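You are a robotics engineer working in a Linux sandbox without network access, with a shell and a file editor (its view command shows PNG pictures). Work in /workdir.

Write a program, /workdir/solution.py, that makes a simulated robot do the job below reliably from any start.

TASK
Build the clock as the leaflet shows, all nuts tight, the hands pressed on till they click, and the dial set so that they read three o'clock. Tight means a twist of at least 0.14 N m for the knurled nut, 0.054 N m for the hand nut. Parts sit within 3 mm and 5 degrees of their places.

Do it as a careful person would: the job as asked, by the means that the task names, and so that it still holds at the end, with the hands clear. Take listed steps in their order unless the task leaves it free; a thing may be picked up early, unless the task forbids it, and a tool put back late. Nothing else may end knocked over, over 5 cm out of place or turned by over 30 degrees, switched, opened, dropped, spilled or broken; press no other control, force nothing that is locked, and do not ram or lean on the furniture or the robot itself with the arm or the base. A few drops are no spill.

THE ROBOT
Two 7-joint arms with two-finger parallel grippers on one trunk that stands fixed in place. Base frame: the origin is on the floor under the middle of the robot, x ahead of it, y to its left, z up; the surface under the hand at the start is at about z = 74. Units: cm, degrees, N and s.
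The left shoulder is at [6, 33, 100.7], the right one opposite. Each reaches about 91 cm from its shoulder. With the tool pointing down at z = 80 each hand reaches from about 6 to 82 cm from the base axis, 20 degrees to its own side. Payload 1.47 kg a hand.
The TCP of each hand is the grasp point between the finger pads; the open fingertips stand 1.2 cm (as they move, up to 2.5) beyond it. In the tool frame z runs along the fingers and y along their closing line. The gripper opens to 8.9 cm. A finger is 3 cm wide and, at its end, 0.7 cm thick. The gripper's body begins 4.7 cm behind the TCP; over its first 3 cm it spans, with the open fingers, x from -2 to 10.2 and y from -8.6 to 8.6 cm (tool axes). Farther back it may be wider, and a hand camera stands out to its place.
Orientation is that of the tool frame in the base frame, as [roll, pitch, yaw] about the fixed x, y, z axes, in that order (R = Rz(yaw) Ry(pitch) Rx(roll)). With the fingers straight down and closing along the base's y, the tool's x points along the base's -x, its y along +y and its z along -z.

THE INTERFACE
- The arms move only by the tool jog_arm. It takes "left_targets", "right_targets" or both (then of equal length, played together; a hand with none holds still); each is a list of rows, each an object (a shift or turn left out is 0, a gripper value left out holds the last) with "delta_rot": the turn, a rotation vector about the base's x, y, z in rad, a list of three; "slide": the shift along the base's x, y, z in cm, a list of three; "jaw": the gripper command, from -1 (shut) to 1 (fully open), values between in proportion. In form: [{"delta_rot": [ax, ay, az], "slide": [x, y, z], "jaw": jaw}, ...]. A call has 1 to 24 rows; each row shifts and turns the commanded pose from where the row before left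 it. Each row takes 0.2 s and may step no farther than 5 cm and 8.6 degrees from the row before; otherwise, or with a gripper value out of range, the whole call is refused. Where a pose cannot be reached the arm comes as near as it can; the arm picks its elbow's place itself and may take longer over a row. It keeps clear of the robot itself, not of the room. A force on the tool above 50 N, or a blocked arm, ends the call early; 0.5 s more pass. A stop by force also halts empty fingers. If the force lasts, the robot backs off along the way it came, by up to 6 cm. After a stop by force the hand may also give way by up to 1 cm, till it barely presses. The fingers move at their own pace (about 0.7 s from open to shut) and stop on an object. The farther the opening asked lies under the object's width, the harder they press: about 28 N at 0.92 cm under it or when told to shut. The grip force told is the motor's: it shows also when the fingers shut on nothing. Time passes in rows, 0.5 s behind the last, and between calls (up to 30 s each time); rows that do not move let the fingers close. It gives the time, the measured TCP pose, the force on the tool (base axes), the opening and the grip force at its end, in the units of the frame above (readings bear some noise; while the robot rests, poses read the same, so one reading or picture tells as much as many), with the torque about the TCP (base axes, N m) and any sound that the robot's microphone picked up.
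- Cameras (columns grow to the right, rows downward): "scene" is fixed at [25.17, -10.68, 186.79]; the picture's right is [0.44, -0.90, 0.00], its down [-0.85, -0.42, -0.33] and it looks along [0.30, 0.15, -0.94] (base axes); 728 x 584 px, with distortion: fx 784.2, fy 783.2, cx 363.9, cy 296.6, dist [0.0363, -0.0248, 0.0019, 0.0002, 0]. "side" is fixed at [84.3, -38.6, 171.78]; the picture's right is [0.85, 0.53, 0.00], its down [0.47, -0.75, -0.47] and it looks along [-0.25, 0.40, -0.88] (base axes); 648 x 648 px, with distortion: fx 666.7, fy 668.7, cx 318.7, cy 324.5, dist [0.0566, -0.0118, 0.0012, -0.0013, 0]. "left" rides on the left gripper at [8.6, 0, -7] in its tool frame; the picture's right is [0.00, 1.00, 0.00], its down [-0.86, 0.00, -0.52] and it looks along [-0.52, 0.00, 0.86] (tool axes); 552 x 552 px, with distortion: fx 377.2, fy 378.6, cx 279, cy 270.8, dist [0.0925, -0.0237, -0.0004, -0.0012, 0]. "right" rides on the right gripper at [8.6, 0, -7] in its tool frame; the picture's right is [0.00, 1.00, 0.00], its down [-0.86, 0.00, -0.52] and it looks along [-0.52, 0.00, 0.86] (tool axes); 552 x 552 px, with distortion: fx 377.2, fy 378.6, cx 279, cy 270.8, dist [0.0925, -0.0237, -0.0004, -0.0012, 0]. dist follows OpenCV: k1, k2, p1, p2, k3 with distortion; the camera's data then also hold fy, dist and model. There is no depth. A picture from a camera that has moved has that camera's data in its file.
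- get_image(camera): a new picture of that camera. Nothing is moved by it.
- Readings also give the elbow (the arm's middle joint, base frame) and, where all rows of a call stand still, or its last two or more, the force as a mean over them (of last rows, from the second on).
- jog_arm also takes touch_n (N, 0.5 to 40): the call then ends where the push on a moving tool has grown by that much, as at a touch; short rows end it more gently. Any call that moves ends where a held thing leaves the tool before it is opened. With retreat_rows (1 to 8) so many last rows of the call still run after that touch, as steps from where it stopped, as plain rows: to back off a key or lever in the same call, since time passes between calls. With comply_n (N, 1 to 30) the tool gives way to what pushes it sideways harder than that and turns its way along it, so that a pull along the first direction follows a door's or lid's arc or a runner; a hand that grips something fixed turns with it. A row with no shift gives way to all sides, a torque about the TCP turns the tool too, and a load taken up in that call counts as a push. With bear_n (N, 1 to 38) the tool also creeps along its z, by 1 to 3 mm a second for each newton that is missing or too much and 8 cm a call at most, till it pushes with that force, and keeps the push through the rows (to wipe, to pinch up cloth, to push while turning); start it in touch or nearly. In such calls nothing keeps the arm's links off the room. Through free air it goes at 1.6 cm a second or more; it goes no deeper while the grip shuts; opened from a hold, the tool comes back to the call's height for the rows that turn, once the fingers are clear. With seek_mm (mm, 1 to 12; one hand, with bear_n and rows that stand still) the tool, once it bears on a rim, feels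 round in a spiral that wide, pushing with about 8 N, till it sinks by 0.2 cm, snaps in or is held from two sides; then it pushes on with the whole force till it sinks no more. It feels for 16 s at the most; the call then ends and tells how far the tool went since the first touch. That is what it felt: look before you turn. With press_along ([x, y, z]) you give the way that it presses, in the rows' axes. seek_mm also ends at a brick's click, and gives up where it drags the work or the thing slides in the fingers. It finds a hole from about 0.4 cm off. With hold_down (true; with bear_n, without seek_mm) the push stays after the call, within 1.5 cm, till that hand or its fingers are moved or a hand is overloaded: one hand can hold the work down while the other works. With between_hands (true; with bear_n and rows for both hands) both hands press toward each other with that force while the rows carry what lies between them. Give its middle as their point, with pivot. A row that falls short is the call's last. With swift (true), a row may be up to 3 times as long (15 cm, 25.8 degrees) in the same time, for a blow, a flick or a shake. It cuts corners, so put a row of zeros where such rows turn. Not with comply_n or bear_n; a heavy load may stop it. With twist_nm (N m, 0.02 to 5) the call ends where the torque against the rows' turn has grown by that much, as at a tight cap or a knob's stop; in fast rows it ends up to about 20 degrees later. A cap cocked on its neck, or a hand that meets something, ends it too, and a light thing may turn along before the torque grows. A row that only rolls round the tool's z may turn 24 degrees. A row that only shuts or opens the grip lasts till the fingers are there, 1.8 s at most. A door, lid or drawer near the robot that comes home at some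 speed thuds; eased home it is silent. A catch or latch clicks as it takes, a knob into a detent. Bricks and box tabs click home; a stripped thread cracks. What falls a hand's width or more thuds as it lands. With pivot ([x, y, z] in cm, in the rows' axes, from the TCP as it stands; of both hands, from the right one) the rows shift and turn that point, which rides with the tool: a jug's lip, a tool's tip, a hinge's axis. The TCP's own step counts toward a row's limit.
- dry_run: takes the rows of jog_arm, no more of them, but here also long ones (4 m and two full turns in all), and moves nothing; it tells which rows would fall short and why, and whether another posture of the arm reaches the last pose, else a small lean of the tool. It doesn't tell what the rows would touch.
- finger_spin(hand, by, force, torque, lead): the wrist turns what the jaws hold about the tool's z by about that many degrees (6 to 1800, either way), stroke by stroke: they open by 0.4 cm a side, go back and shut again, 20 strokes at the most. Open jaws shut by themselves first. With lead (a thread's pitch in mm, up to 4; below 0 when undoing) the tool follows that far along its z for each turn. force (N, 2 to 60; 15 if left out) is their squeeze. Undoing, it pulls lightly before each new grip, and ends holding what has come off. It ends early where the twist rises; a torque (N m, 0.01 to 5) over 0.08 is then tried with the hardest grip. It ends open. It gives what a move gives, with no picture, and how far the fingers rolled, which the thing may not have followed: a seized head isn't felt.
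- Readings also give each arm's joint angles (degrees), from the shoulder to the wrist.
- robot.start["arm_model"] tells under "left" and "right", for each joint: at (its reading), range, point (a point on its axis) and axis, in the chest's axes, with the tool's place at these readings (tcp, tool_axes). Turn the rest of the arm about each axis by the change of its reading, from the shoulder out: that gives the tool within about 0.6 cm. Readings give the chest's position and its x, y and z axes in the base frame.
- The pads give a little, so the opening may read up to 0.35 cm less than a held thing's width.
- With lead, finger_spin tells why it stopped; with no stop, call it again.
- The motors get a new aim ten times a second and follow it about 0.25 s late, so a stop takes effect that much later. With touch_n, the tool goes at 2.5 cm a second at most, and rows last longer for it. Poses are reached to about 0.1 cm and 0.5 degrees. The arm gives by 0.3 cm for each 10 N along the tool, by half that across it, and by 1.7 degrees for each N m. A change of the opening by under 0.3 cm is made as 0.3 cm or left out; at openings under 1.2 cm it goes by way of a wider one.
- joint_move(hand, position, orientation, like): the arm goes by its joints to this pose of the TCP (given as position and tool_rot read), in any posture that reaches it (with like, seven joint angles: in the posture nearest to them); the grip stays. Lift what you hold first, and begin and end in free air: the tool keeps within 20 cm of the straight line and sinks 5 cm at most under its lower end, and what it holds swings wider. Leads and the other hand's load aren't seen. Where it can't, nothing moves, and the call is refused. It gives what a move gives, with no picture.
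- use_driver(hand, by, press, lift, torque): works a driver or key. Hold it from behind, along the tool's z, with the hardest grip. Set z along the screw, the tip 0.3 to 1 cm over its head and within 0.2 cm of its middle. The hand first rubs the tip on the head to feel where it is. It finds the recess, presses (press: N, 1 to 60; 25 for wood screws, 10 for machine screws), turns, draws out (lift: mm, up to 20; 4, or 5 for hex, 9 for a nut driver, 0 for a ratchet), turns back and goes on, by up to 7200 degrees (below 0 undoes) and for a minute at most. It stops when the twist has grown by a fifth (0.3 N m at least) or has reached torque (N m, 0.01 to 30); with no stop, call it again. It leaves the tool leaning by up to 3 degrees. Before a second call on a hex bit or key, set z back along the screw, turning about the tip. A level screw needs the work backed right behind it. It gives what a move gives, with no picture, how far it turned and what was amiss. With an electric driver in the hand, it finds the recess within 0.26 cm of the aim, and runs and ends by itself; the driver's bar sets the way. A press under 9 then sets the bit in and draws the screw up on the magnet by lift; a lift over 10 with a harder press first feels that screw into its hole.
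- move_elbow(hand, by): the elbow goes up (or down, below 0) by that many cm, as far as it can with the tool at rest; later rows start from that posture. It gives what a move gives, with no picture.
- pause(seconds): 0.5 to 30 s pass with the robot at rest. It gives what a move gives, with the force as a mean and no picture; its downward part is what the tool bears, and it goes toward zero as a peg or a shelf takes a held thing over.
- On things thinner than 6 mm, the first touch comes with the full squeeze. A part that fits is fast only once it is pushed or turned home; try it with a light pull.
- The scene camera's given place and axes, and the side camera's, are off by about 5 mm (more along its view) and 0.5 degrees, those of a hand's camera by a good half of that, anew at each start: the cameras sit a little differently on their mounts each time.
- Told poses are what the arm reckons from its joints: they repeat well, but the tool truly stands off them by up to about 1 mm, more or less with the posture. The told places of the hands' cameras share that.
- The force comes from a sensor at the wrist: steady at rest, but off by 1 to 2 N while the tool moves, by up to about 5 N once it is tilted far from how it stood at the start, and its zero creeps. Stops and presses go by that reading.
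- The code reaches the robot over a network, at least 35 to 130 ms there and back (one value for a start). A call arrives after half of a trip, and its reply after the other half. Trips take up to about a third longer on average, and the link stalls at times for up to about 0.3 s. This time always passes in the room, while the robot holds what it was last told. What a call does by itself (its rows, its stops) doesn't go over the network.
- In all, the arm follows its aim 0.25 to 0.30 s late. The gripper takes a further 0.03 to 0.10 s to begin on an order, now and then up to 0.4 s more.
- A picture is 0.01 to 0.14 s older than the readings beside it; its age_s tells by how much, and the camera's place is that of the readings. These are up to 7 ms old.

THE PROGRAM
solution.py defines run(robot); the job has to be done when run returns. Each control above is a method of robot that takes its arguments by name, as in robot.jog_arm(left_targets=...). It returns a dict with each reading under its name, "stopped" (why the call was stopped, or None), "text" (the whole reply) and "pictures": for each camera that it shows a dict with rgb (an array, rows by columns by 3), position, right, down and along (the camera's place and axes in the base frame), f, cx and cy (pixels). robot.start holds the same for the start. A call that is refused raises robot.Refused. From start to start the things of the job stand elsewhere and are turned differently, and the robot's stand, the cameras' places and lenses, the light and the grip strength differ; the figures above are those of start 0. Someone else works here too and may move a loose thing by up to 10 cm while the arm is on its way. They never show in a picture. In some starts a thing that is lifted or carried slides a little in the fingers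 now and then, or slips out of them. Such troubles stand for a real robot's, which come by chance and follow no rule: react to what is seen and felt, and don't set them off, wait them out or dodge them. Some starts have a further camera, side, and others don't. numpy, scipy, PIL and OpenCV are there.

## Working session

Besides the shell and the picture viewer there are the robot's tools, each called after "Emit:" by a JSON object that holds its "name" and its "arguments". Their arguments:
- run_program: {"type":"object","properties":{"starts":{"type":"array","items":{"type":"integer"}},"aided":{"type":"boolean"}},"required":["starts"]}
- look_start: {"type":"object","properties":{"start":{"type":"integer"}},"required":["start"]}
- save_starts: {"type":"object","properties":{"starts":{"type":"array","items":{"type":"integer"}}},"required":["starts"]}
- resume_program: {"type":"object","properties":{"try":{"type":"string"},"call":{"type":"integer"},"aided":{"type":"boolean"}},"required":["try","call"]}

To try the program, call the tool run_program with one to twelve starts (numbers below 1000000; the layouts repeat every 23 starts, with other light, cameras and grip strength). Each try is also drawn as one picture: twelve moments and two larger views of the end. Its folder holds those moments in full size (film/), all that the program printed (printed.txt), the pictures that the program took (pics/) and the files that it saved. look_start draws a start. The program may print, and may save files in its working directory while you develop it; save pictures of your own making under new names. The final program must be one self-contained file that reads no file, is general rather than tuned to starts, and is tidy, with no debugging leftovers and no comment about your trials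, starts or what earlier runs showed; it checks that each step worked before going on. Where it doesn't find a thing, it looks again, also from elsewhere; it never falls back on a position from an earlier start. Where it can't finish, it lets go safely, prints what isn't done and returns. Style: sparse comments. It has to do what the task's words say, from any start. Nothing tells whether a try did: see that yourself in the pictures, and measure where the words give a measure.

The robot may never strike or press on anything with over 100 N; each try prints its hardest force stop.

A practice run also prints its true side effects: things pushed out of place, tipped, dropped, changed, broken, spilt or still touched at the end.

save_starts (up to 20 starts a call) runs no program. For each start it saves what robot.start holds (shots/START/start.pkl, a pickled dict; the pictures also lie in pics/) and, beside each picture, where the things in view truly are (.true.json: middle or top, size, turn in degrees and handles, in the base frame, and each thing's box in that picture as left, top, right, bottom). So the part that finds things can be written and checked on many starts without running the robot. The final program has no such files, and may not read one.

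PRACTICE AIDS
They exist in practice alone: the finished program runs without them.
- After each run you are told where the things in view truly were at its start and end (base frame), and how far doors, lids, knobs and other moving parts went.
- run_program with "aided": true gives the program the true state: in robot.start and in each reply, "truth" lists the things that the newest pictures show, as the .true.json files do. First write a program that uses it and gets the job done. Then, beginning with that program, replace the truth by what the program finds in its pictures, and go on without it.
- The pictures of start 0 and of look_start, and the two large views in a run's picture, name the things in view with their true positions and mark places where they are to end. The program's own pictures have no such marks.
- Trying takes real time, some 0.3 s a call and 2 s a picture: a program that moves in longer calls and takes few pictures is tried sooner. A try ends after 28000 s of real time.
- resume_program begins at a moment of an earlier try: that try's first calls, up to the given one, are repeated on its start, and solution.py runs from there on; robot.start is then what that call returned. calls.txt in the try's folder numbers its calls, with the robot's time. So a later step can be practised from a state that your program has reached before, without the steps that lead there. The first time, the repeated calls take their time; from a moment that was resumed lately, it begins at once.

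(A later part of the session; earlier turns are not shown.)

View /workdir/view/a.png

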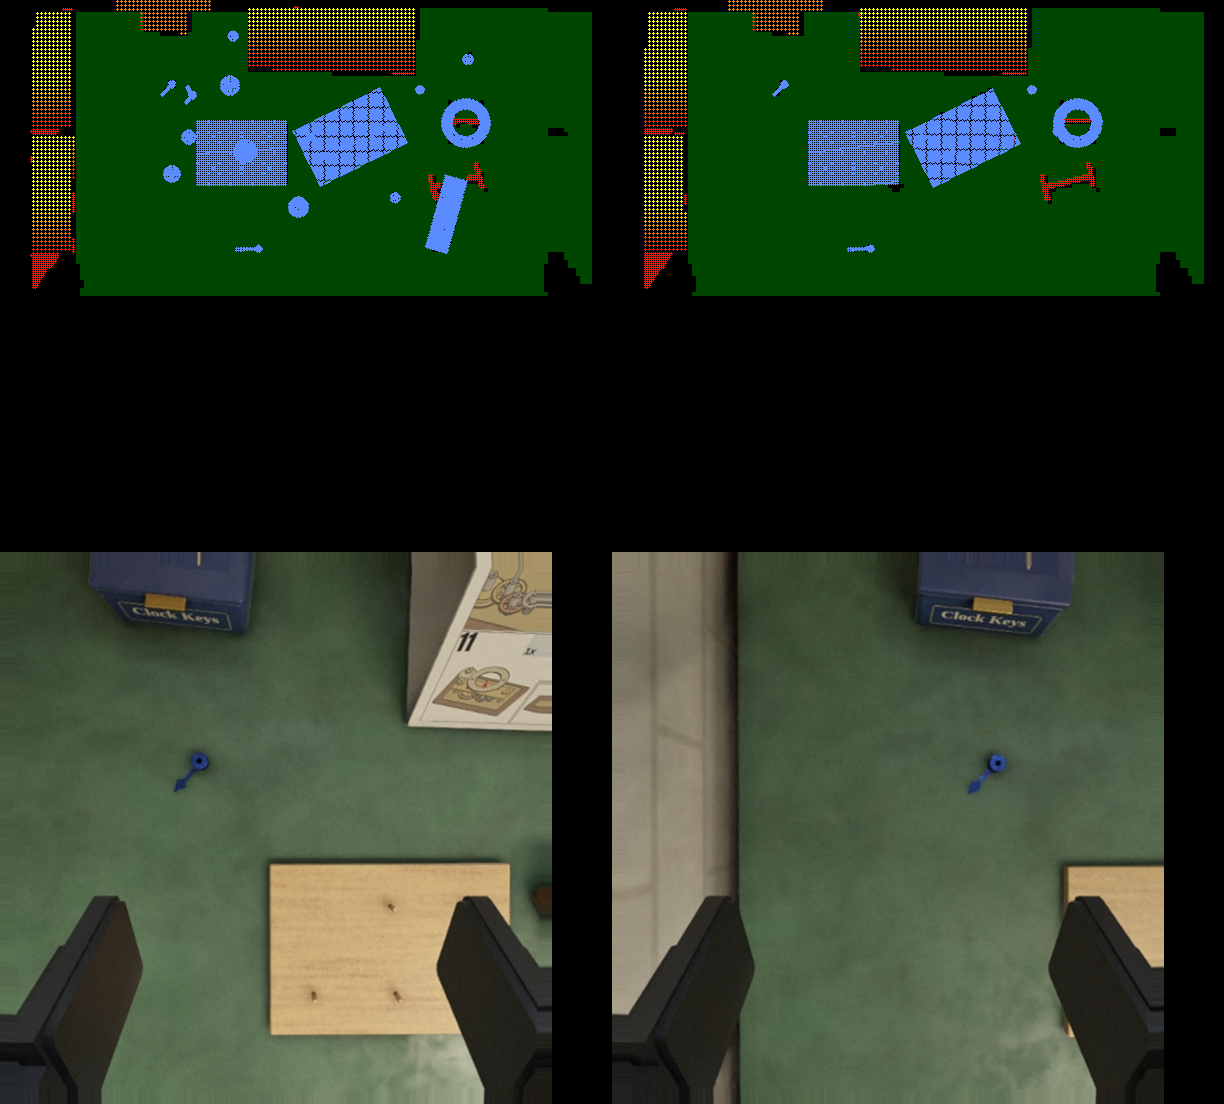

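```bash
cd /workdir/dev; wc -l src/*.py; cat src/a_base.py src/b_shapes.py
```

```text
    85 src/a_base.py
   321 src/b_shapes.py
   244 src/c_vision.py
   402 src/d_find.py
   227 src/e_arm.py
   214 src/f_plan.py
   698 src/g_job.py
  2191 total
"""Builds the clock kit: finds each part with the hand cameras, fits it, and checks it.

Units are cm, degrees and N. Poses are 4x4 matrices; a part's origin is the middle of its foot.
"""
from copy import copy
from dataclasses import dataclass
from functools import cached_property
from itertools import islice

import cv2
import numpy as np
from scipy.optimize import linear_sum_assignment
from scipy.spatial import ConvexHull, cKDTree
from scipy.spatial.transform import Rotation

TABLE = 74.0
X, Y, Z = np.eye(3)


# ---------------------------------------------------------------- poses

def frame(position=(0, 0, 0), rotation=None):
    pose = np.eye(4)
    pose[:3, 3] = position
    if rotation is not None:
        pose[:3, :3] = rotation
    return pose


def shift(x=0.0, y=0.0, z=0.0):
    return frame((x, y, z))


def turn(axis, degrees):
    x, y, z = axis
    cross = np.array([[0, -z, y], [z, 0, -x], [-y, x, 0]])
    angle = np.radians(degrees)
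    return frame(rotation=np.eye(3) + np.sin(angle) * cross + (1 - np.cos(angle)) * cross @ cross)


def inverse(pose):
    return frame(-pose[:3, 3] @ pose[:3, :3], pose[:3, :3].T)


def apply(pose, points):
    return np.asarray(points, float) @ pose[:3, :3].T + pose[:3, 3]


def heading(pose):
    return np.degrees(np.arctan2(pose[1, 0] - pose[0, 1], pose[0, 0] + pose[1, 1]))


def tilt(pose):
    return np.degrees(np.arccos(np.clip(pose[2, 2], -1, 1)))


def wrap(degrees, period=360):
    return (degrees + period / 2) % period - period / 2


def apart(a, b):
    return float(np.linalg.norm(a[:3, 3] - b[:3, 3]))


def rotation_between(a, b):
    return Rotation.from_matrix(b[:3, :3] @ a[:3, :3].T).as_rotvec()


def aimed(yaw, pitch=0.0):
    """The tool pointing down with its camera toward yaw; pitch lifts the camera's side."""
    return turn(Z, yaw) @ turn(Y, -pitch) @ turn(X, 180)


def grid(xs, ys):
    return np.stack(np.meshgrid(xs, ys, indexing="ij"), -1).reshape(-1, 2)


def at_height(points, z):
    return np.c_[points, np.full(len(points), z)]


def span(low, high, step):
    return np.linspace(low, high, max(2, int(np.ceil((high - low) / step)) + 1))


# ---------------------------------------------------------------- shapes

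GREEN, STEEL, WOOD, BRASS, MAHOGANY, COPPER, BLUE, DARK = range(8)


class Shape:
    """Edge samples by which a thing is recognised, and surface points that the hand must miss.

    An edge shows when just one of its two faces is turned to the camera. It is judged by the
    change of material across it and, with the share given as shading, by its direction.
    """

    def __init__(self, colour, middle, radius, period=0, grain=0.2):
        self.colour, self.middle, self.radius = colour, np.array(middle, float), radius
        self.period, self.grain, self.reversible = period, grain, False
        self.edges = np.zeros((0, 15), np.float32)
        self.cloud = np.zeros((0, 3))

    @cached_property
    def hull(self):
        return self.cloud[ConvexHull(self.cloud).vertices]

    @cached_property
    def attitudes(self):
        """The ways in which the thing can lie on a flat top, other than upright."""
        ups = -ConvexHull(self.cloud).equations[:, :3]
        if not self.period:
            ups = np.c_[np.hypot(ups[:, 0], ups[:, 1]), np.zeros(len(ups)), ups[:, 2]]
        steady = []
        for up in ups[(np.abs(ups[:, 2]) if self.reversible else ups[:, 2]) < 0.97]:
            if any(up @ other > np.cos(np.radians(25)) for other in steady):
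                continue
            heights = (self.cloud - self.middle) @ up
            support = (self.cloud - self.middle - np.outer(heights, up))[heights < heights.min() + 0.04]
            outward = spokes(24) @ Rotation.align_vectors([Z], [up])[0].as_matrix()
            if np.ptp(support, axis=0).max() > 0.8 and (support @ outward.T).max(0).min() > -0.2:
                steady.append(up)
        return [frame(rotation=Rotation.align_vectors([Z], [up])[0].as_matrix()) for up in steady]

    @cached_property
    def few_edges(self):
        """For a rough search: every other sample, but all those of round walls."""
        wall = self.edges[:, 5] != 0
        rest = self.edges[~wall][::2].copy()
        rest[:, 13] *= 2
        return np.vstack([self.edges[wall], rest])

    def edge(self, points, tangent, face, other, colour, weight, shading=0.5):
        columns = [np.broadcast_to(c, points.shape) for c in (points, tangent, face, other)]
        extra = np.tile([colour, weight / len(points), shading], (len(points), 1))
        self.edges = np.vstack([self.edges, np.hstack(columns + [extra])]).astype(np.float32)

    def border(self, points, tangent, face, colour, weight, shading=0.5, sideways=False):
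        """The edge of a flat face; with sideways, also as it shows when the face is seen edge on."""
        self.edge(points, tangent, Z * face, 0, colour, weight, shading)
        if sideways:
            side = np.cross(tangent, Z * face)
            self.edge(points, tangent, Z * face, 0.55 * side + 0.83 * Z * face, colour, weight, shading)

    def rim(self, radius, z, colour, weight=1.0, at=(0, 0), face=1, inner=False, count=20, **manner):
        out = spokes(count)
        tangent = np.cross(Z, out) * face * (-1 if inner else 1)
        self.border(out * radius + [*at, z], tangent, face, colour, weight, **manner)

    def outline(self, corners, z, colour, weight=1.0, step=0.5, face=1, closed=True, **manner):
        corners = at_height(corners, z)
        sides = list(zip(corners, np.roll(corners, -1, 0)))[:None if closed else -1]
        total = sum(np.linalg.norm(b - a) for a, b in sides)
        for a, b in sides:
            length = np.linalg.norm(b - a)
            count = max(1, round(length / step))
            along = (np.arange(count)[:, None] + 0.5) / count
            self.border(a + along * (b - a), (b - a) / length * face, face, colour, weight * length / total, **manner)

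    def wall(self, radius, heights, colour, weight=1.0, at=(0, 0), count=14):
        for z in heights:
            self.edge(spokes(count) * radius + [*at, z], -Z, spokes(count, 0.5), spokes(count, -0.5),
                      colour, weight * count / 2 / len(heights))

    def horizon(self, profile, colour, weight=1.0, count=20):
        """The line on a polished dome below which it mirrors the table."""
        out = spokes(count)
        normals = [(out * rise - Z * run) / np.hypot(run, rise) for run, rise in np.diff(profile, axis=0)]
        mirrors = [2 * normal[:, 2:] * normal - 0.8 * Z for normal in normals]
        for (radius, z), above, below in zip(profile[1:], mirrors[1:], mirrors):
            self.edge(out * radius + Z * z, np.cross(Z, out), above, below, colour, weight)

    def tube(self, radius, bottom, top, at=(0, 0), inner=0.0):
        rings = [(radius, z) for z in span(bottom, top, 0.4)]
        rings += [(r, top) for r in np.arange(inner, radius - 0.2, 0.45)]
        self.cloud = np.vstack([self.cloud] + [spokes(int(r * 18) + 1) * r + [*at, z] for r, z in rings])

    def slab(self, xs, ys, top, step=0.4, pose=np.eye(4)):
        points = grid(span(*xs, step), span(*ys, step))
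        self.cloud = np.vstack([self.cloud, apply(pose, at_height(points, top))])


def spokes(count, phase=0.0):
    angle = (np.arange(count) + phase) * 2 * np.pi / count
    return np.c_[np.cos(angle), np.sin(angle), np.zeros(count)]


def rectangle(x, y):
    return [(-x, -y), (x, -y), (x, y), (-x, y)]


def mirrored(side):
    return [(x, -y) for x, y in side] + [(x, y) for x, y in side[::-1] if y]


def add_hub(shape, above, below, pinion=0.615):
    shape.rim(0.615, 4.2, STEEL, 0.8, count=12, sideways=True)
    shape.rim(0.27, 4.2, DARK, 0.8, count=8)
    shape.wall(0.615, span(above + 0.3, 3.9, 0.7), STEEL, 0.8 if below else 0.3)
    shape.rim(pinion, 0.03, STEEL, 0.6, face=-1, count=12, sideways=True)
    shape.rim(0.27, 0, DARK, 0.5, face=-1, count=8)
    if below:
        shape.wall(pinion, span(0.3, below - 0.6, 0.7), STEEL, 0.45 * (below - 0.6))
    shape.tube(0.6, 0, 4.2)


def wheel(colour, top, inner, outer):
    shape = Shape(colour, (0, 0, top), outer + 0.08)
    add_hub(shape, top, top - 0.3, pinion=0.82)
    for z, face in ((top, 1), (top - 0.3, -1)):
        shape.rim(outer, z, colour, 1.2, face=face, count=24, shading=0.2, sideways=True)
        shape.rim(inner, z, colour, 0.8, face=face, inner=True)
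    shape.tube(outer - 0.08, top - 0.3, top)
    return shape


def barrel():
    shape = Shape(BRASS, (0, 0, 1.4), 2.85)
    add_hub(shape, 1.4, 0)
    shape.rim(2.17, 1.4, BRASS, 1.0, count=24, shading=1)
    shape.rim(2.79, 0.58, BRASS, 2.0, count=28, shading=0.2, sideways=True)
    shape.rim(2.79, 0.1, BRASS, 2.0, face=-1, count=28, shading=0.2, sideways=True)
    shape.rim(1.92, 0.03, BRASS, 1.5, face=-1, inner=True, count=24, shading=1)
    shape.tube(2.72, 0.1, 0.6, inner=2.2)
    shape.tube(2.15, 0.6, 1.4)
    return shape


def anchor():
    shape = Shape(BLUE, (0, -0.15, 2.3), 2.6, period=360)
    add_hub(shape, 2.95, 2.65)
    for side in (-1, 1):
        arm = turn(Z, -90 + side * 53.6)
        corners = apply(arm, [(x, y, 0) for x, y in mirrored([(0.8, 0.25), (2.32, 0.25), (2.57, 0)])])
        shape.outline(corners[:, :2], 2.95, BLUE, 0.9, 0.35, closed=False, sideways=True)
        shape.outline(corners[:, :2], 2.65, BLUE, 0.9, 0.35, face=-1, closed=False, sideways=True)
        for z in (2.65, 2.95):
            shape.slab((0.6, 2.5), (-0.25, 0.25), z, pose=arm)
    shape.rim(0.79, 2.95, BLUE, 0.4, count=12, sideways=True)
    shape.rim(0.79, 2.65, BLUE, 0.4, face=-1, count=12, sideways=True)
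    shape.tube(0.79, 2.65, 2.95, inner=0.79)
    return shape


def knob(colour, radius, height, hole, period=0):
    shape = Shape(colour, (0, 0, height / 2), radius, period)
    for z, face in ((height, 1), (0, -1)):
        shape.rim(radius, z, colour, 1.2, face=face, count=16, sideways=True)
        shape.rim(hole, z, DARK, 0.8, face=face, count=8)
    shape.wall(radius, (0.3 * height, 0.7 * height), colour, 0.3)
    shape.tube(radius, 0, height)
    shape.reversible = not period
    return shape


def pointer(side, yaw):
    shape = knob(BLUE, 0.72, 1.0, 0.27, period=360)
    corners = apply(turn(Z, yaw), [(x, y, 0) for x, y in mirrored(side)])[:, :2]
    for z, face in ((0.2, 1), (0, -1)):
        shape.outline(corners, z, BLUE, 2.5, 0.35, face=face, closed=False, sideways=True)
        shape.slab((0.7, side[-1][0]), (-0.2, 0.2), z, pose=turn(Z, yaw))
    shape.radius = side[-1][0]
    return shape


def bell():
    shape = Shape(STEEL, (0, 0, 1.0), 2.35)
    angles = np.radians(np.linspace(0, 80, 10))
    shape.horizon(np.c_[np.cos(angles), np.sin(angles)] ** 0.7 * (2.45, 1.82), STEEL, 1.5)
    shape.rim(0.33, 1.8, DARK, 1.0, count=12)
    shape.rim(2.3, 0, STEEL, 1.0, face=-1)
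    for radius, bottom, top in ((2.35, 0, 0.6), (1.9, 0.6, 1.2), (1.3, 1.2, 1.8)):
        shape.tube(radius, bottom, top, inner=max(0.0, 2 * radius - 2.6))
    return shape


PEGS = [(4.55, 1.2), (-4.55, -1.2)]
PILLARS = [(7.81, -1.5), (-7.81, -1.5)]
BELL_PILLAR = (-8.81, 4.51)
CENTRE_PIN = (0, -1.5)
PINS = {"barrel": (-3.51, -1.5), "centre wheel": CENTRE_PIN, "copper wheel": (2.2, -3.5),
        "escape wheel": (4.7, -2.41), "anchor": (4.7, 0.51)}


def plate():
    shape = Shape(BRASS, (0, 0, 0.4), 9.6, period=180, grain=0.4)
    shape.outline(rectangle(9.2, 2.69), 0.4, BRASS, 3.0, 0.7)
    shape.rim(0.7, 1.7, BRASS, 0.4, count=12)
    shape.rim(0.32, 1.7, DARK, 0.5, count=8)
    for x, _ in PILLARS:
        shape.rim(0.36, 0.4, BRASS, 0.25, at=(x, 0), inner=True, count=8)
    for peg in PEGS:
        shape.rim(0.44, 1.2, BRASS, 0.2, at=peg, count=8, shading=1)
        shape.tube(0.44, 0.4, 1.7, at=peg)
    shape.slab((-9.2, 9.2), (-2.7, 2.7), 0.4)
    shape.slab((-9.2, 9.2), (-2.7, 2.7), 0, step=20)
    shape.tube(0.7, 0.4, 1.7)
    return shape


def ring():
    shape = Shape(STEEL, (0, 0, 0.3), 5.85, period=360, grain=0.4)
    shape.rim(5.82, 0.3, STEEL, 1.5, count=48)
    shape.rim(3.58, 0.3, STEEL, 1.0, inner=True, count=32)
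    for peg in PEGS:
        shape.rim(0.24, 0.3, DARK, 0.35, at=peg, count=8)
    shape.tube(5.85, 0, 0.3, inner=3.6)
    return shape


def posts():
    """What stands on the plinth; its outline alone does not tell one end from the other."""
    shape = Shape(BRASS, (0, 0, 2.45), 14.2, period=360, grain=0.7)
    for at, shoulder in ((PILLARS[0], 6.8), (PILLARS[1], 6.8), (BELL_PILLAR, 6.1)):
        shape.rim(0.7, shoulder, BRASS, 0.2, at, count=10)
        shape.wall(0.54, (3.8, 4.6, 5.4), BRASS, 0.15, at)
        shape.wall(0.29, (shoulder + 0.7, shoulder + 1.2), STEEL, 0.15, at)
        shape.tube(0.7, 2.5, shoulder, at)
        shape.tube(0.3, shoulder, shoulder + 1.6, at)
    for at in PINS.values():
        shape.tube(0.24, 2.5, 11.5 if at == CENTRE_PIN else 6.6, at)
    return shape


def plinth():
    shape = posts()
    shape.outline(rectangle(9.965, 6.069), 2.45, BRASS, 4.0, 0.6)
    shape.slab((-12, 12), (-7.5, 7.5), 2.45, step=0.6)
    shape.slab((-12, 12), (-7.5, 7.5), 0, step=3)
    return shape


def board():
    shape = Shape(WOOD, (0, 0, 1.0), 13.5, period=180, grain=0.7)
    shape.outline(rectangle(11, 7.8), 1.0, WOOD, 1.0, 0.8)
    shape.slab((-11, 11), (-7.8, 7.8), 1.0, step=0.5)
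    shape.slab((-11, 11), (-7.8, 7.8), 0, step=3)
    for peg in grid((-7, 0, 7), (-4, 4)):
        shape.tube(0.2, 1.0, 2.4, peg)
    return shape


SHAPES = {
    "plinth": plinth(), "board": board(), "front plate": plate(), "chapter ring": ring(),
    "barrel": barrel(), "centre wheel": wheel(BRASS, 1.95, 1.75, 2.28),
    "copper wheel": wheel(COPPER, 2.4, 1.46, 1.96), "escape wheel": wheel(STEEL, 2.92, 1.16, 1.66),
    "anchor": anchor(), "bell": bell(),
    "minute hand": pointer([(0.7, 0.23), (4.9, 0.12), (5.4, 0)], 90),
    "hour hand": pointer([(0.7, 0.18), (2.25, 0.18), (2.66, 0.56), (3.8, 0)], 0),
    "knurled nut": knob(BRASS, 1.09, 1.2, 0.32), "hand nut": knob(STEEL, 0.85, 1.08, 0.27),
}


# ---------------------------------------------------------------- the gripper

OPEN = 8.89


def tip(opening):
    """How far the fingertips stand beyond the TCP."""
    return np.sqrt(5.5 ** 2 - (opening / 2 - 0.9) ** 2) - 3.03


def finger_boxes(opening):
    """Corners (low, high) in the tool frame."""
    end, face = tip(opening), opening / 2
    one = np.array([[(-1.58, face, end - 3.9), (1.58, face + 0.71, end)],
                    [(-0.9, face + 0.7, end - 3.9), (0.9, face + 1.35, end - 0.9)],
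                    [(-1.9, face + 0.3, end - 5.2), (1.9, face + 2.4, end - 3.2)],
                    [(-1.9, face + 0.2, -4.7), (1.9, max(5.2, face + 4.1), end - 4.6)]])
    other = one.copy()
    other[:, :, 1] = -one[:, ::-1, 1]
    return np.vstack([one, other])


BODY_BOXES = np.array([[(-2.2, -5.5, -7.7), (2.2, 5.5, -4.7)],
                       [(2.0, -2.3, -10.5), (10.6, 2.3, -4.7)],
                       [(-5.2, -5.5, -14.0), (4.5, 5.5, -7.7)],
                       [(-5.5, -5.5, -27.0), (5.5, 5.5, -14.0)]])
PALM_BOX = np.array([[(-2.2, -5.5, -6.0), (2.4, 5.5, -4.1)]])


def corners_of(boxes):
    picks = np.array([[i >> 2, i >> 1 & 1, i & 1] for i in range(8)])
    return boxes[:, picks, np.arange(3)]


HAND_OUTLINE = corners_of(np.vstack([BODY_BOXES, finger_boxes(OPEN)])).reshape(-1, 3)


def open_fingers():
    """The outline that the open fingers show to the hand's own camera."""
    shape = Shape(DARK, (0, 0, 0), 5.0)
    face = OPEN / 2
    lines = [((1.585, face + 0.704, -0.2), (1.585, face + 0.704, 0.77), 12),
             ((1.435, face + 0.6, 1.12), (1.435, face + 0.3, 1.12), 4),
             ((1.1, face, 1.051), (-1.1, face, 1.051), 14),
             ((-1.451, face, 0.65), (-1.451, face, -2.15), 20)]
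    for side in (1, -1):
        for a, b, count in lines:
            points = np.linspace(a, b, count) * [1, side, 1]
            along = (points[-1] - points[0]) / np.linalg.norm(points[-1] - points[0])
            shape.edge(points, along * side, -Z, 0, DARK, count)
    return shape
```

```bash
cd /workdir/dev; cat src/c_vision.py
```

```text
# ---------------------------------------------------------------- pictures

# Each material's run of (log R/G, log B/G), counted from the colour of the table's green top.
CHROMA = {GREEN: [(-0.1, -0.05), (0.07, 0.07)], STEEL: [(0.17, 0.28), (0.3, 0.06)],
          WOOD: [(0.35, -0.02), (0.45, -0.12)], BRASS: [(0.38, -0.38), (0.5, -0.58), (0.8, -0.9)],
          MAHOGANY: [(0.4, 0.16), (0.66, -0.06)], COPPER: [(0.6, -0.2), (0.9, -0.38)],
          BLUE: [(-0.02, 0.48), (-0.15, 0.95)]}
CAMERA = frame((8.63, 0, -7.01)) @ turn(Y, -31.13) @ turn(Z, 90)


def colour_table():
    cells = grid(np.arange(256), np.arange(256)) / 80 - 1.6
    runs = [np.vstack([np.linspace(a, b, 12) for a, b in zip(run, run[1:])]) for run in CHROMA.values()]
    gaps = np.stack([np.min([np.sum((cells - c) ** 2, 1) for c in run], 0) for run in runs], -1)
    likeness = np.exp(-(gaps - gaps.min(1, keepdims=True)) / (2 * 0.085 ** 2))
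    return (255 * likeness / likeness.sum(1, keepdims=True)).astype(np.uint8).reshape(256, 256, -1)


COLOURS = colour_table()


def table_colour(pictures):
    logs = np.log(np.vstack([p["rgb"][:330:5, ::5].reshape(-1, 3) for p in pictures]) + 8.0)
    chroma = logs[:, ::2] - logs[:, 1:2]
    green = chroma[(chroma[:, 0] < -0.03) & (chroma[:, 1] < 0)]
    return np.median(green, 0) if len(green) else np.zeros(2)


def slopes(image):
    image = cv2.GaussianBlur(image, (0, 0), 0.7)
    return cv2.Sobel(image, cv2.CV_32F, 1, 0) / 8, cv2.Sobel(image, cv2.CV_32F, 0, 1) / 8


def packed(*layers):
    return np.clip(np.dstack(layers) * 127 + 128.5, 1, 255).astype(np.uint8)


def told_camera(picture):
    left, _, right = np.linalg.svd(np.array([picture[k] for k in ("right", "down", "along")], float).T)
    return frame(picture["position"], left @ right)


class View:
    """An undistorted hand camera picture with its material and edge maps at several scales."""

    def __init__(self, picture, mount, green, opening, side=None):
        self.lens = np.array([[picture["f"], 0, picture["cx"]],
                              [0, picture.get("fy", picture["f"]), picture["cy"]], [0, 0, 1]], float)
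        self.size = picture["rgb"].shape[1::-1]
        where = cv2.initUndistortRectifyMap(self.lens, np.array(picture.get("dist", np.zeros(5)), float),
                                            None, self.lens, self.size, cv2.CV_32FC1)
        self.rgb = cv2.remap(np.ascontiguousarray(picture["rgb"]), *where, cv2.INTER_CUBIC,
                             borderMode=cv2.BORDER_REPLICATE)
        self.tool = told_camera(picture) @ inverse(CAMERA)
        self.pose = self.tool @ mount
        self.matrix = self.lens @ inverse(self.pose)[:3]
        self.green, self.side, self.levels = green, side, {}
        self.clear = np.zeros(self.rgb.shape[:2], np.uint8)
        self.clear[3:-3, 3:-3] = 255
        self.clear[(np.min(where, 0) < 2) | (where[0] > self.size[0] - 3) | (where[1] > self.size[1] - 3)] = 0
        if opening is not None:
            self.clear = self.without(apply(self.tool, corners_of(np.vstack([finger_boxes(opening), PALM_BOX])))).clear

    def pixels(self, points):
        image = np.asarray(points) @ self.matrix[:, :3].T + self.matrix[:, 3]
        return image[..., :2] / np.maximum(image[..., 2:], 0.5)

    def without(self, clouds):
        """The same picture with the outlines of these clouds left out."""
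        hidden = np.zeros_like(self.clear)
        for cloud in clouds:
            cv2.fillConvexPoly(hidden, cv2.convexHull(np.clip(self.pixels(cloud), -3000, 3000).astype(np.int32)), 255)
        part = copy(self)
        part.clear, part.levels = self.clear & ~cv2.dilate(hidden, np.ones((5, 5), np.uint8)), {}
        return part

    def window(self, point, radius):
        """The part of the picture round a point, or None if that is out of sight."""
        outline = self.pixels(point + spokes(12) @ self.pose[:3, :3].T * radius)
        low = np.clip(outline.min(0) - 12, 0, self.size).astype(int)
        high = np.clip(outline.max(0) + 12, 0, self.size).astype(int)
        if (high - low).min() < 32:
            return None
        part = copy(self)
        part.rgb, part.clear = (image[low[1]:high[1], low[0]:high[0]] for image in (self.rgb, self.clear))
        part.matrix = self.matrix - np.outer([*low, 0], self.matrix[2])
        part.size, part.levels = tuple(high - low), {}
        return part

    def scale_at(self, point):
        return self.lens[0, 0] / np.linalg.norm(self.pose[:3, 3] - point)

    def level_for(self, point, grain):
        return int(np.clip(round(np.log2(grain * self.scale_at(point))), 0, 4))

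    def materials(self, level):
        logs = np.log(cv2.GaussianBlur(self.rgb.astype(np.float32), (0, 0), 0.6) + 8)
        cell = np.clip((logs[..., ::2] - logs[..., 1:2] - self.green + 1.6) * 80 + 0.5, 0, 255).astype(np.uint8)
        shares = COLOURS[cell[..., 0], cell[..., 1]]
        glare = np.clip((self.rgb[..., 1] - 205.0) * 10, 0, 255).astype(np.uint8)
        for metal in (STEEL, BRASS, COPPER):
            shares[..., metal] = np.maximum(shares[..., metal], glare)
        for _ in range(level):
            shares = cv2.pyrDown(shares)
        return shares

    def maps(self, level):
        """Edge directions with the clear mask, and the stacked slopes of all materials."""
        if level not in self.levels:
            image, clear = self.rgb.astype(np.float32), self.clear
            for _ in range(level):
                image, clear = cv2.pyrDown(image), cv2.pyrDown(clear)
            dx, dy = slopes(np.sqrt(image + 4))
            xx, yy, xy = (dx * dx).sum(2), (dy * dy).sum(2), (dx * dy).sum(2)
            energy = 0.5 * (xx + yy) + cv2.GaussianBlur(xx + yy, (0, 0), 2.0) + 0.12
            edges = packed((xx - yy) / energy, 2 * xy / energy, (clear > 160) * 1.0)
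            shares = self.materials(level)
            layers = [packed(*slopes(shares[..., i] * np.float32(3.2 / 255))) for i in range(DARK)]
            dx, dy = slopes(np.log(image.max(2) + 8) * -4.5)
            length = np.maximum(1, 0.6 + 0.4 * np.hypot(dx, dy) * 1.6)
            self.levels[level] = edges, np.vstack(layers + [packed(dx / length, dy / length)]), shares
        return self.levels[level]

    def indices(self, points, level):
        last = (np.array(self.size) - 1) // 2 ** level
        return np.clip(np.round(self.pixels(points) / 2 ** level), 0, last).astype(int).T

    def shares_at(self, points, level):
        """The materials that show at these points, and whether each point is in sight."""
        edges, _, shares = self.maps(level)
        u, v = self.indices(points, level)
        return shares[v, u] / 255, edges[v, u, 2] > 128

    def colours_at(self, points):
        u, v = self.indices(points, 0)
        return self.rgb[v, u][self.clear[v, u] > 0]


def agreement(shape, poses, views, grain, rough=False):
    """How well the shape's edges lie on like edges of the pictures: about 0 to 1 for each pose."""
    samples = shape.few_edges if rough else shape.edges
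    faces, others = samples[:, 6:9].T, samples[:, 9:12].T
    middles = poses[:, :3, :3] @ shape.middle + poses[:, :3, 3]
    total, weight = np.zeros((2, len(poses)))
    for view in views:
        half = np.array(view.size) / 2
        seen = np.flatnonzero((np.abs(view.pixels(middles) - half) < half + 25 * shape.radius - 20).all(1))
        if not len(seen):
            continue
        level = view.level_for(middles[seen].mean(0), grain)
        edges, atlas, _ = view.maps(level)
        for part in np.array_split(seen, len(seen) * len(samples) // 60000 + 1):
            eye = np.einsum("ni,nij->nj", view.pose[:3, 3] - poses[part, :3, 3], poses[part, :3, :3])
            front = eye.astype(np.float32) @ faces > (faces * samples[:, :3].T).sum(0)
            shows = front ^ (eye.astype(np.float32) @ others > (others * samples[:, :3].T).sum(0))
            used = shows.any(0)
            if not used.any():
                continue
            rows, front, shows = samples[used].T, front[:, used], shows[:, used]
            camera = (view.matrix @ poses[part]).astype(np.float32)
            image, along = camera[:, :, :3] @ rows[:3] + camera[:, :, 3:], camera[:, :, :3] @ rows[3:6]
            depth = np.maximum(image[:, 2], 0.5)
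            u, v = image[:, 0] / depth, image[:, 1] / depth
            du, dv = along[:, 0] - u * along[:, 2], along[:, 1] - v * along[:, 2]
            length = np.hypot(du, dv) + 1e-3
            du, dv, u, v = du / length, dv / length, u / 2 ** level, v / 2 ** level
            edge = cv2.remap(edges, u, v, cv2.INTER_LINEAR, borderValue=(128, 128, 128)) - np.float32(128)
            slope = cv2.remap(atlas, u, v + rows[12] * len(edges), cv2.INTER_LINEAR) - np.float32(128)
            across = edge[..., 0] * (dv * dv - du * du) - edge[..., 1] * 2 * du * dv
            inward = (slope[..., 0] * dv - slope[..., 1] * du) * np.where(front, np.float32(1), np.float32(-1))
            count = shows * (edge[..., 2] > 100) * rows[13] * np.minimum(1, length / view.lens[0, 0])
            total[part] += (count * (inward + rows[14] * (across - inward))).sum(1) / 127
            weight[part] += count.sum(1)
    return total / (weight + 0.25)


def fit(shape, pose, views, spread, grains, axes=None, top=None, trust=0.003, rounds=8, count=64):
    """Climbs to the best pose nearby by repeated sampling, from coarse to fine.

    spread tells how far the pose may be off along and about the axes (cm, degrees); 0 holds
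    that freedom. With top, the shape's lowest point stays at that height.
    """
    axes = frame(apply(pose, shape.middle)) if axes is None else axes
    spread = np.array(spread, float)
    free = np.flatnonzero(spread)

    def poses_for(draws):
        steps = np.zeros((len(draws), 6))
        steps[:, free] = draws * spread[free]
        moves = np.tile(np.eye(4), (len(steps), 1, 1))
        moves[:, :3, :3] = Rotation.from_rotvec(np.radians(steps[:, 3:])).as_matrix()
        moves[:, :3, 3] = steps[:, :3]
        poses = axes @ moves @ (inverse(axes) @ pose)
        if top is not None:
            poses[:, 2, 3] = top - (poses[:, 2, :3] @ shape.hull.T).min(1)
        return poses

    rng = np.random.default_rng(0)
    mean, cover = np.zeros(len(free)), np.eye(len(free))
    unit = np.repeat([1, 57 / max(shape.radius, 1.0)], 3)[free] / spread[free]
    for grain in grains:
        cover = cover + np.diag(np.minimum(0.5, 0.7 * grain * unit) ** 2)
        for _ in range(rounds):
            draws = mean + rng.standard_normal((count, len(free))) @ np.linalg.cholesky(cover).T
            draws[0] = mean
            scores = agreement(shape, poses_for(draws), views, grain) - trust * (draws ** 2).sum(1)
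            best = draws[np.argsort(-scores)[:count // 7]]
            cover = 0.3 * cover + 0.7 * (best - mean).T @ (best - mean) / len(best) + 1e-8 * np.eye(len(free))
            mean = best.mean(0)
    poses = poses_for(mean[None])
    return poses[0], float(agreement(shape, poses, views, grains[-1])[0])


def slide_between(shape, in_hand, before, after, farthest):
    """How far a held part has sunk in the fingers between two pictures, and how alike it looks in them."""
    samples = shape.edges[shape.edges[:, 8] >= 0]
    eye = apply(inverse(before.tool @ in_hand), before.pose[:3, 3]) - samples[:, :3]
    samples = samples[((eye * samples[:, 6:9]).sum(1) > 0) ^ ((eye * samples[:, 9:12]).sum(1) > 0)]
    points, weights = apply(in_hand, samples[:, :3]), np.where(samples[:, 12] == DARK, 3, 1) * samples[:, 13]
    around = grid(np.arange(-3, 4), np.arange(-3, 4))

    def pattern(view, sunk):
        where = view.pixels(apply(view.tool, points) - sunk * Z)[:, None] + around
        edges = cv2.remap(view.maps(0)[0], where.astype(np.float32), None, cv2.INTER_LINEAR) / 127 - 1.008
        return edges[..., :2] * (edges[..., 2:] > 0.8) * np.sqrt(weights)[:, None, None]

    reference, slides = pattern(before, 0), np.arange(-0.4, farthest, 0.025)
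    likeness = [np.sum(reference * now) / np.sqrt(np.sum(reference ** 2) * np.sum(now ** 2) + 1e-6)
                for now in (pattern(after, sunk) for sunk in slides)]
    return float(slides[np.argmax(likeness)]), float(max(likeness))


def camera_mount(pictures, green):
    """Where the camera truly sits on its hand, from the outline of the open fingers."""
    blend = dict(pictures[0], rgb=np.mean([p["rgb"] for p in pictures], 0).astype(np.uint8))
    view = View(blend, CAMERA, green, None)
    shape, axes = open_fingers(), view.tool @ CAMERA
    tool = fit(shape, view.tool, [view], (0.3, 0.3, 0.6, 0, 0, 0), (0.5, 0.25, 0.12), axes, rounds=9, count=128)[0]
    axes = tool @ frame(rotation=CAMERA[:3, :3])
    tool, score = fit(shape, tool, [view], (0.1, 0.1, 0.1, 0.3, 0.3, 0.4), (0.06, 0.03), axes,
                      trust=0.001, rounds=20, count=128)
    return inverse(tool) @ view.pose, score
```

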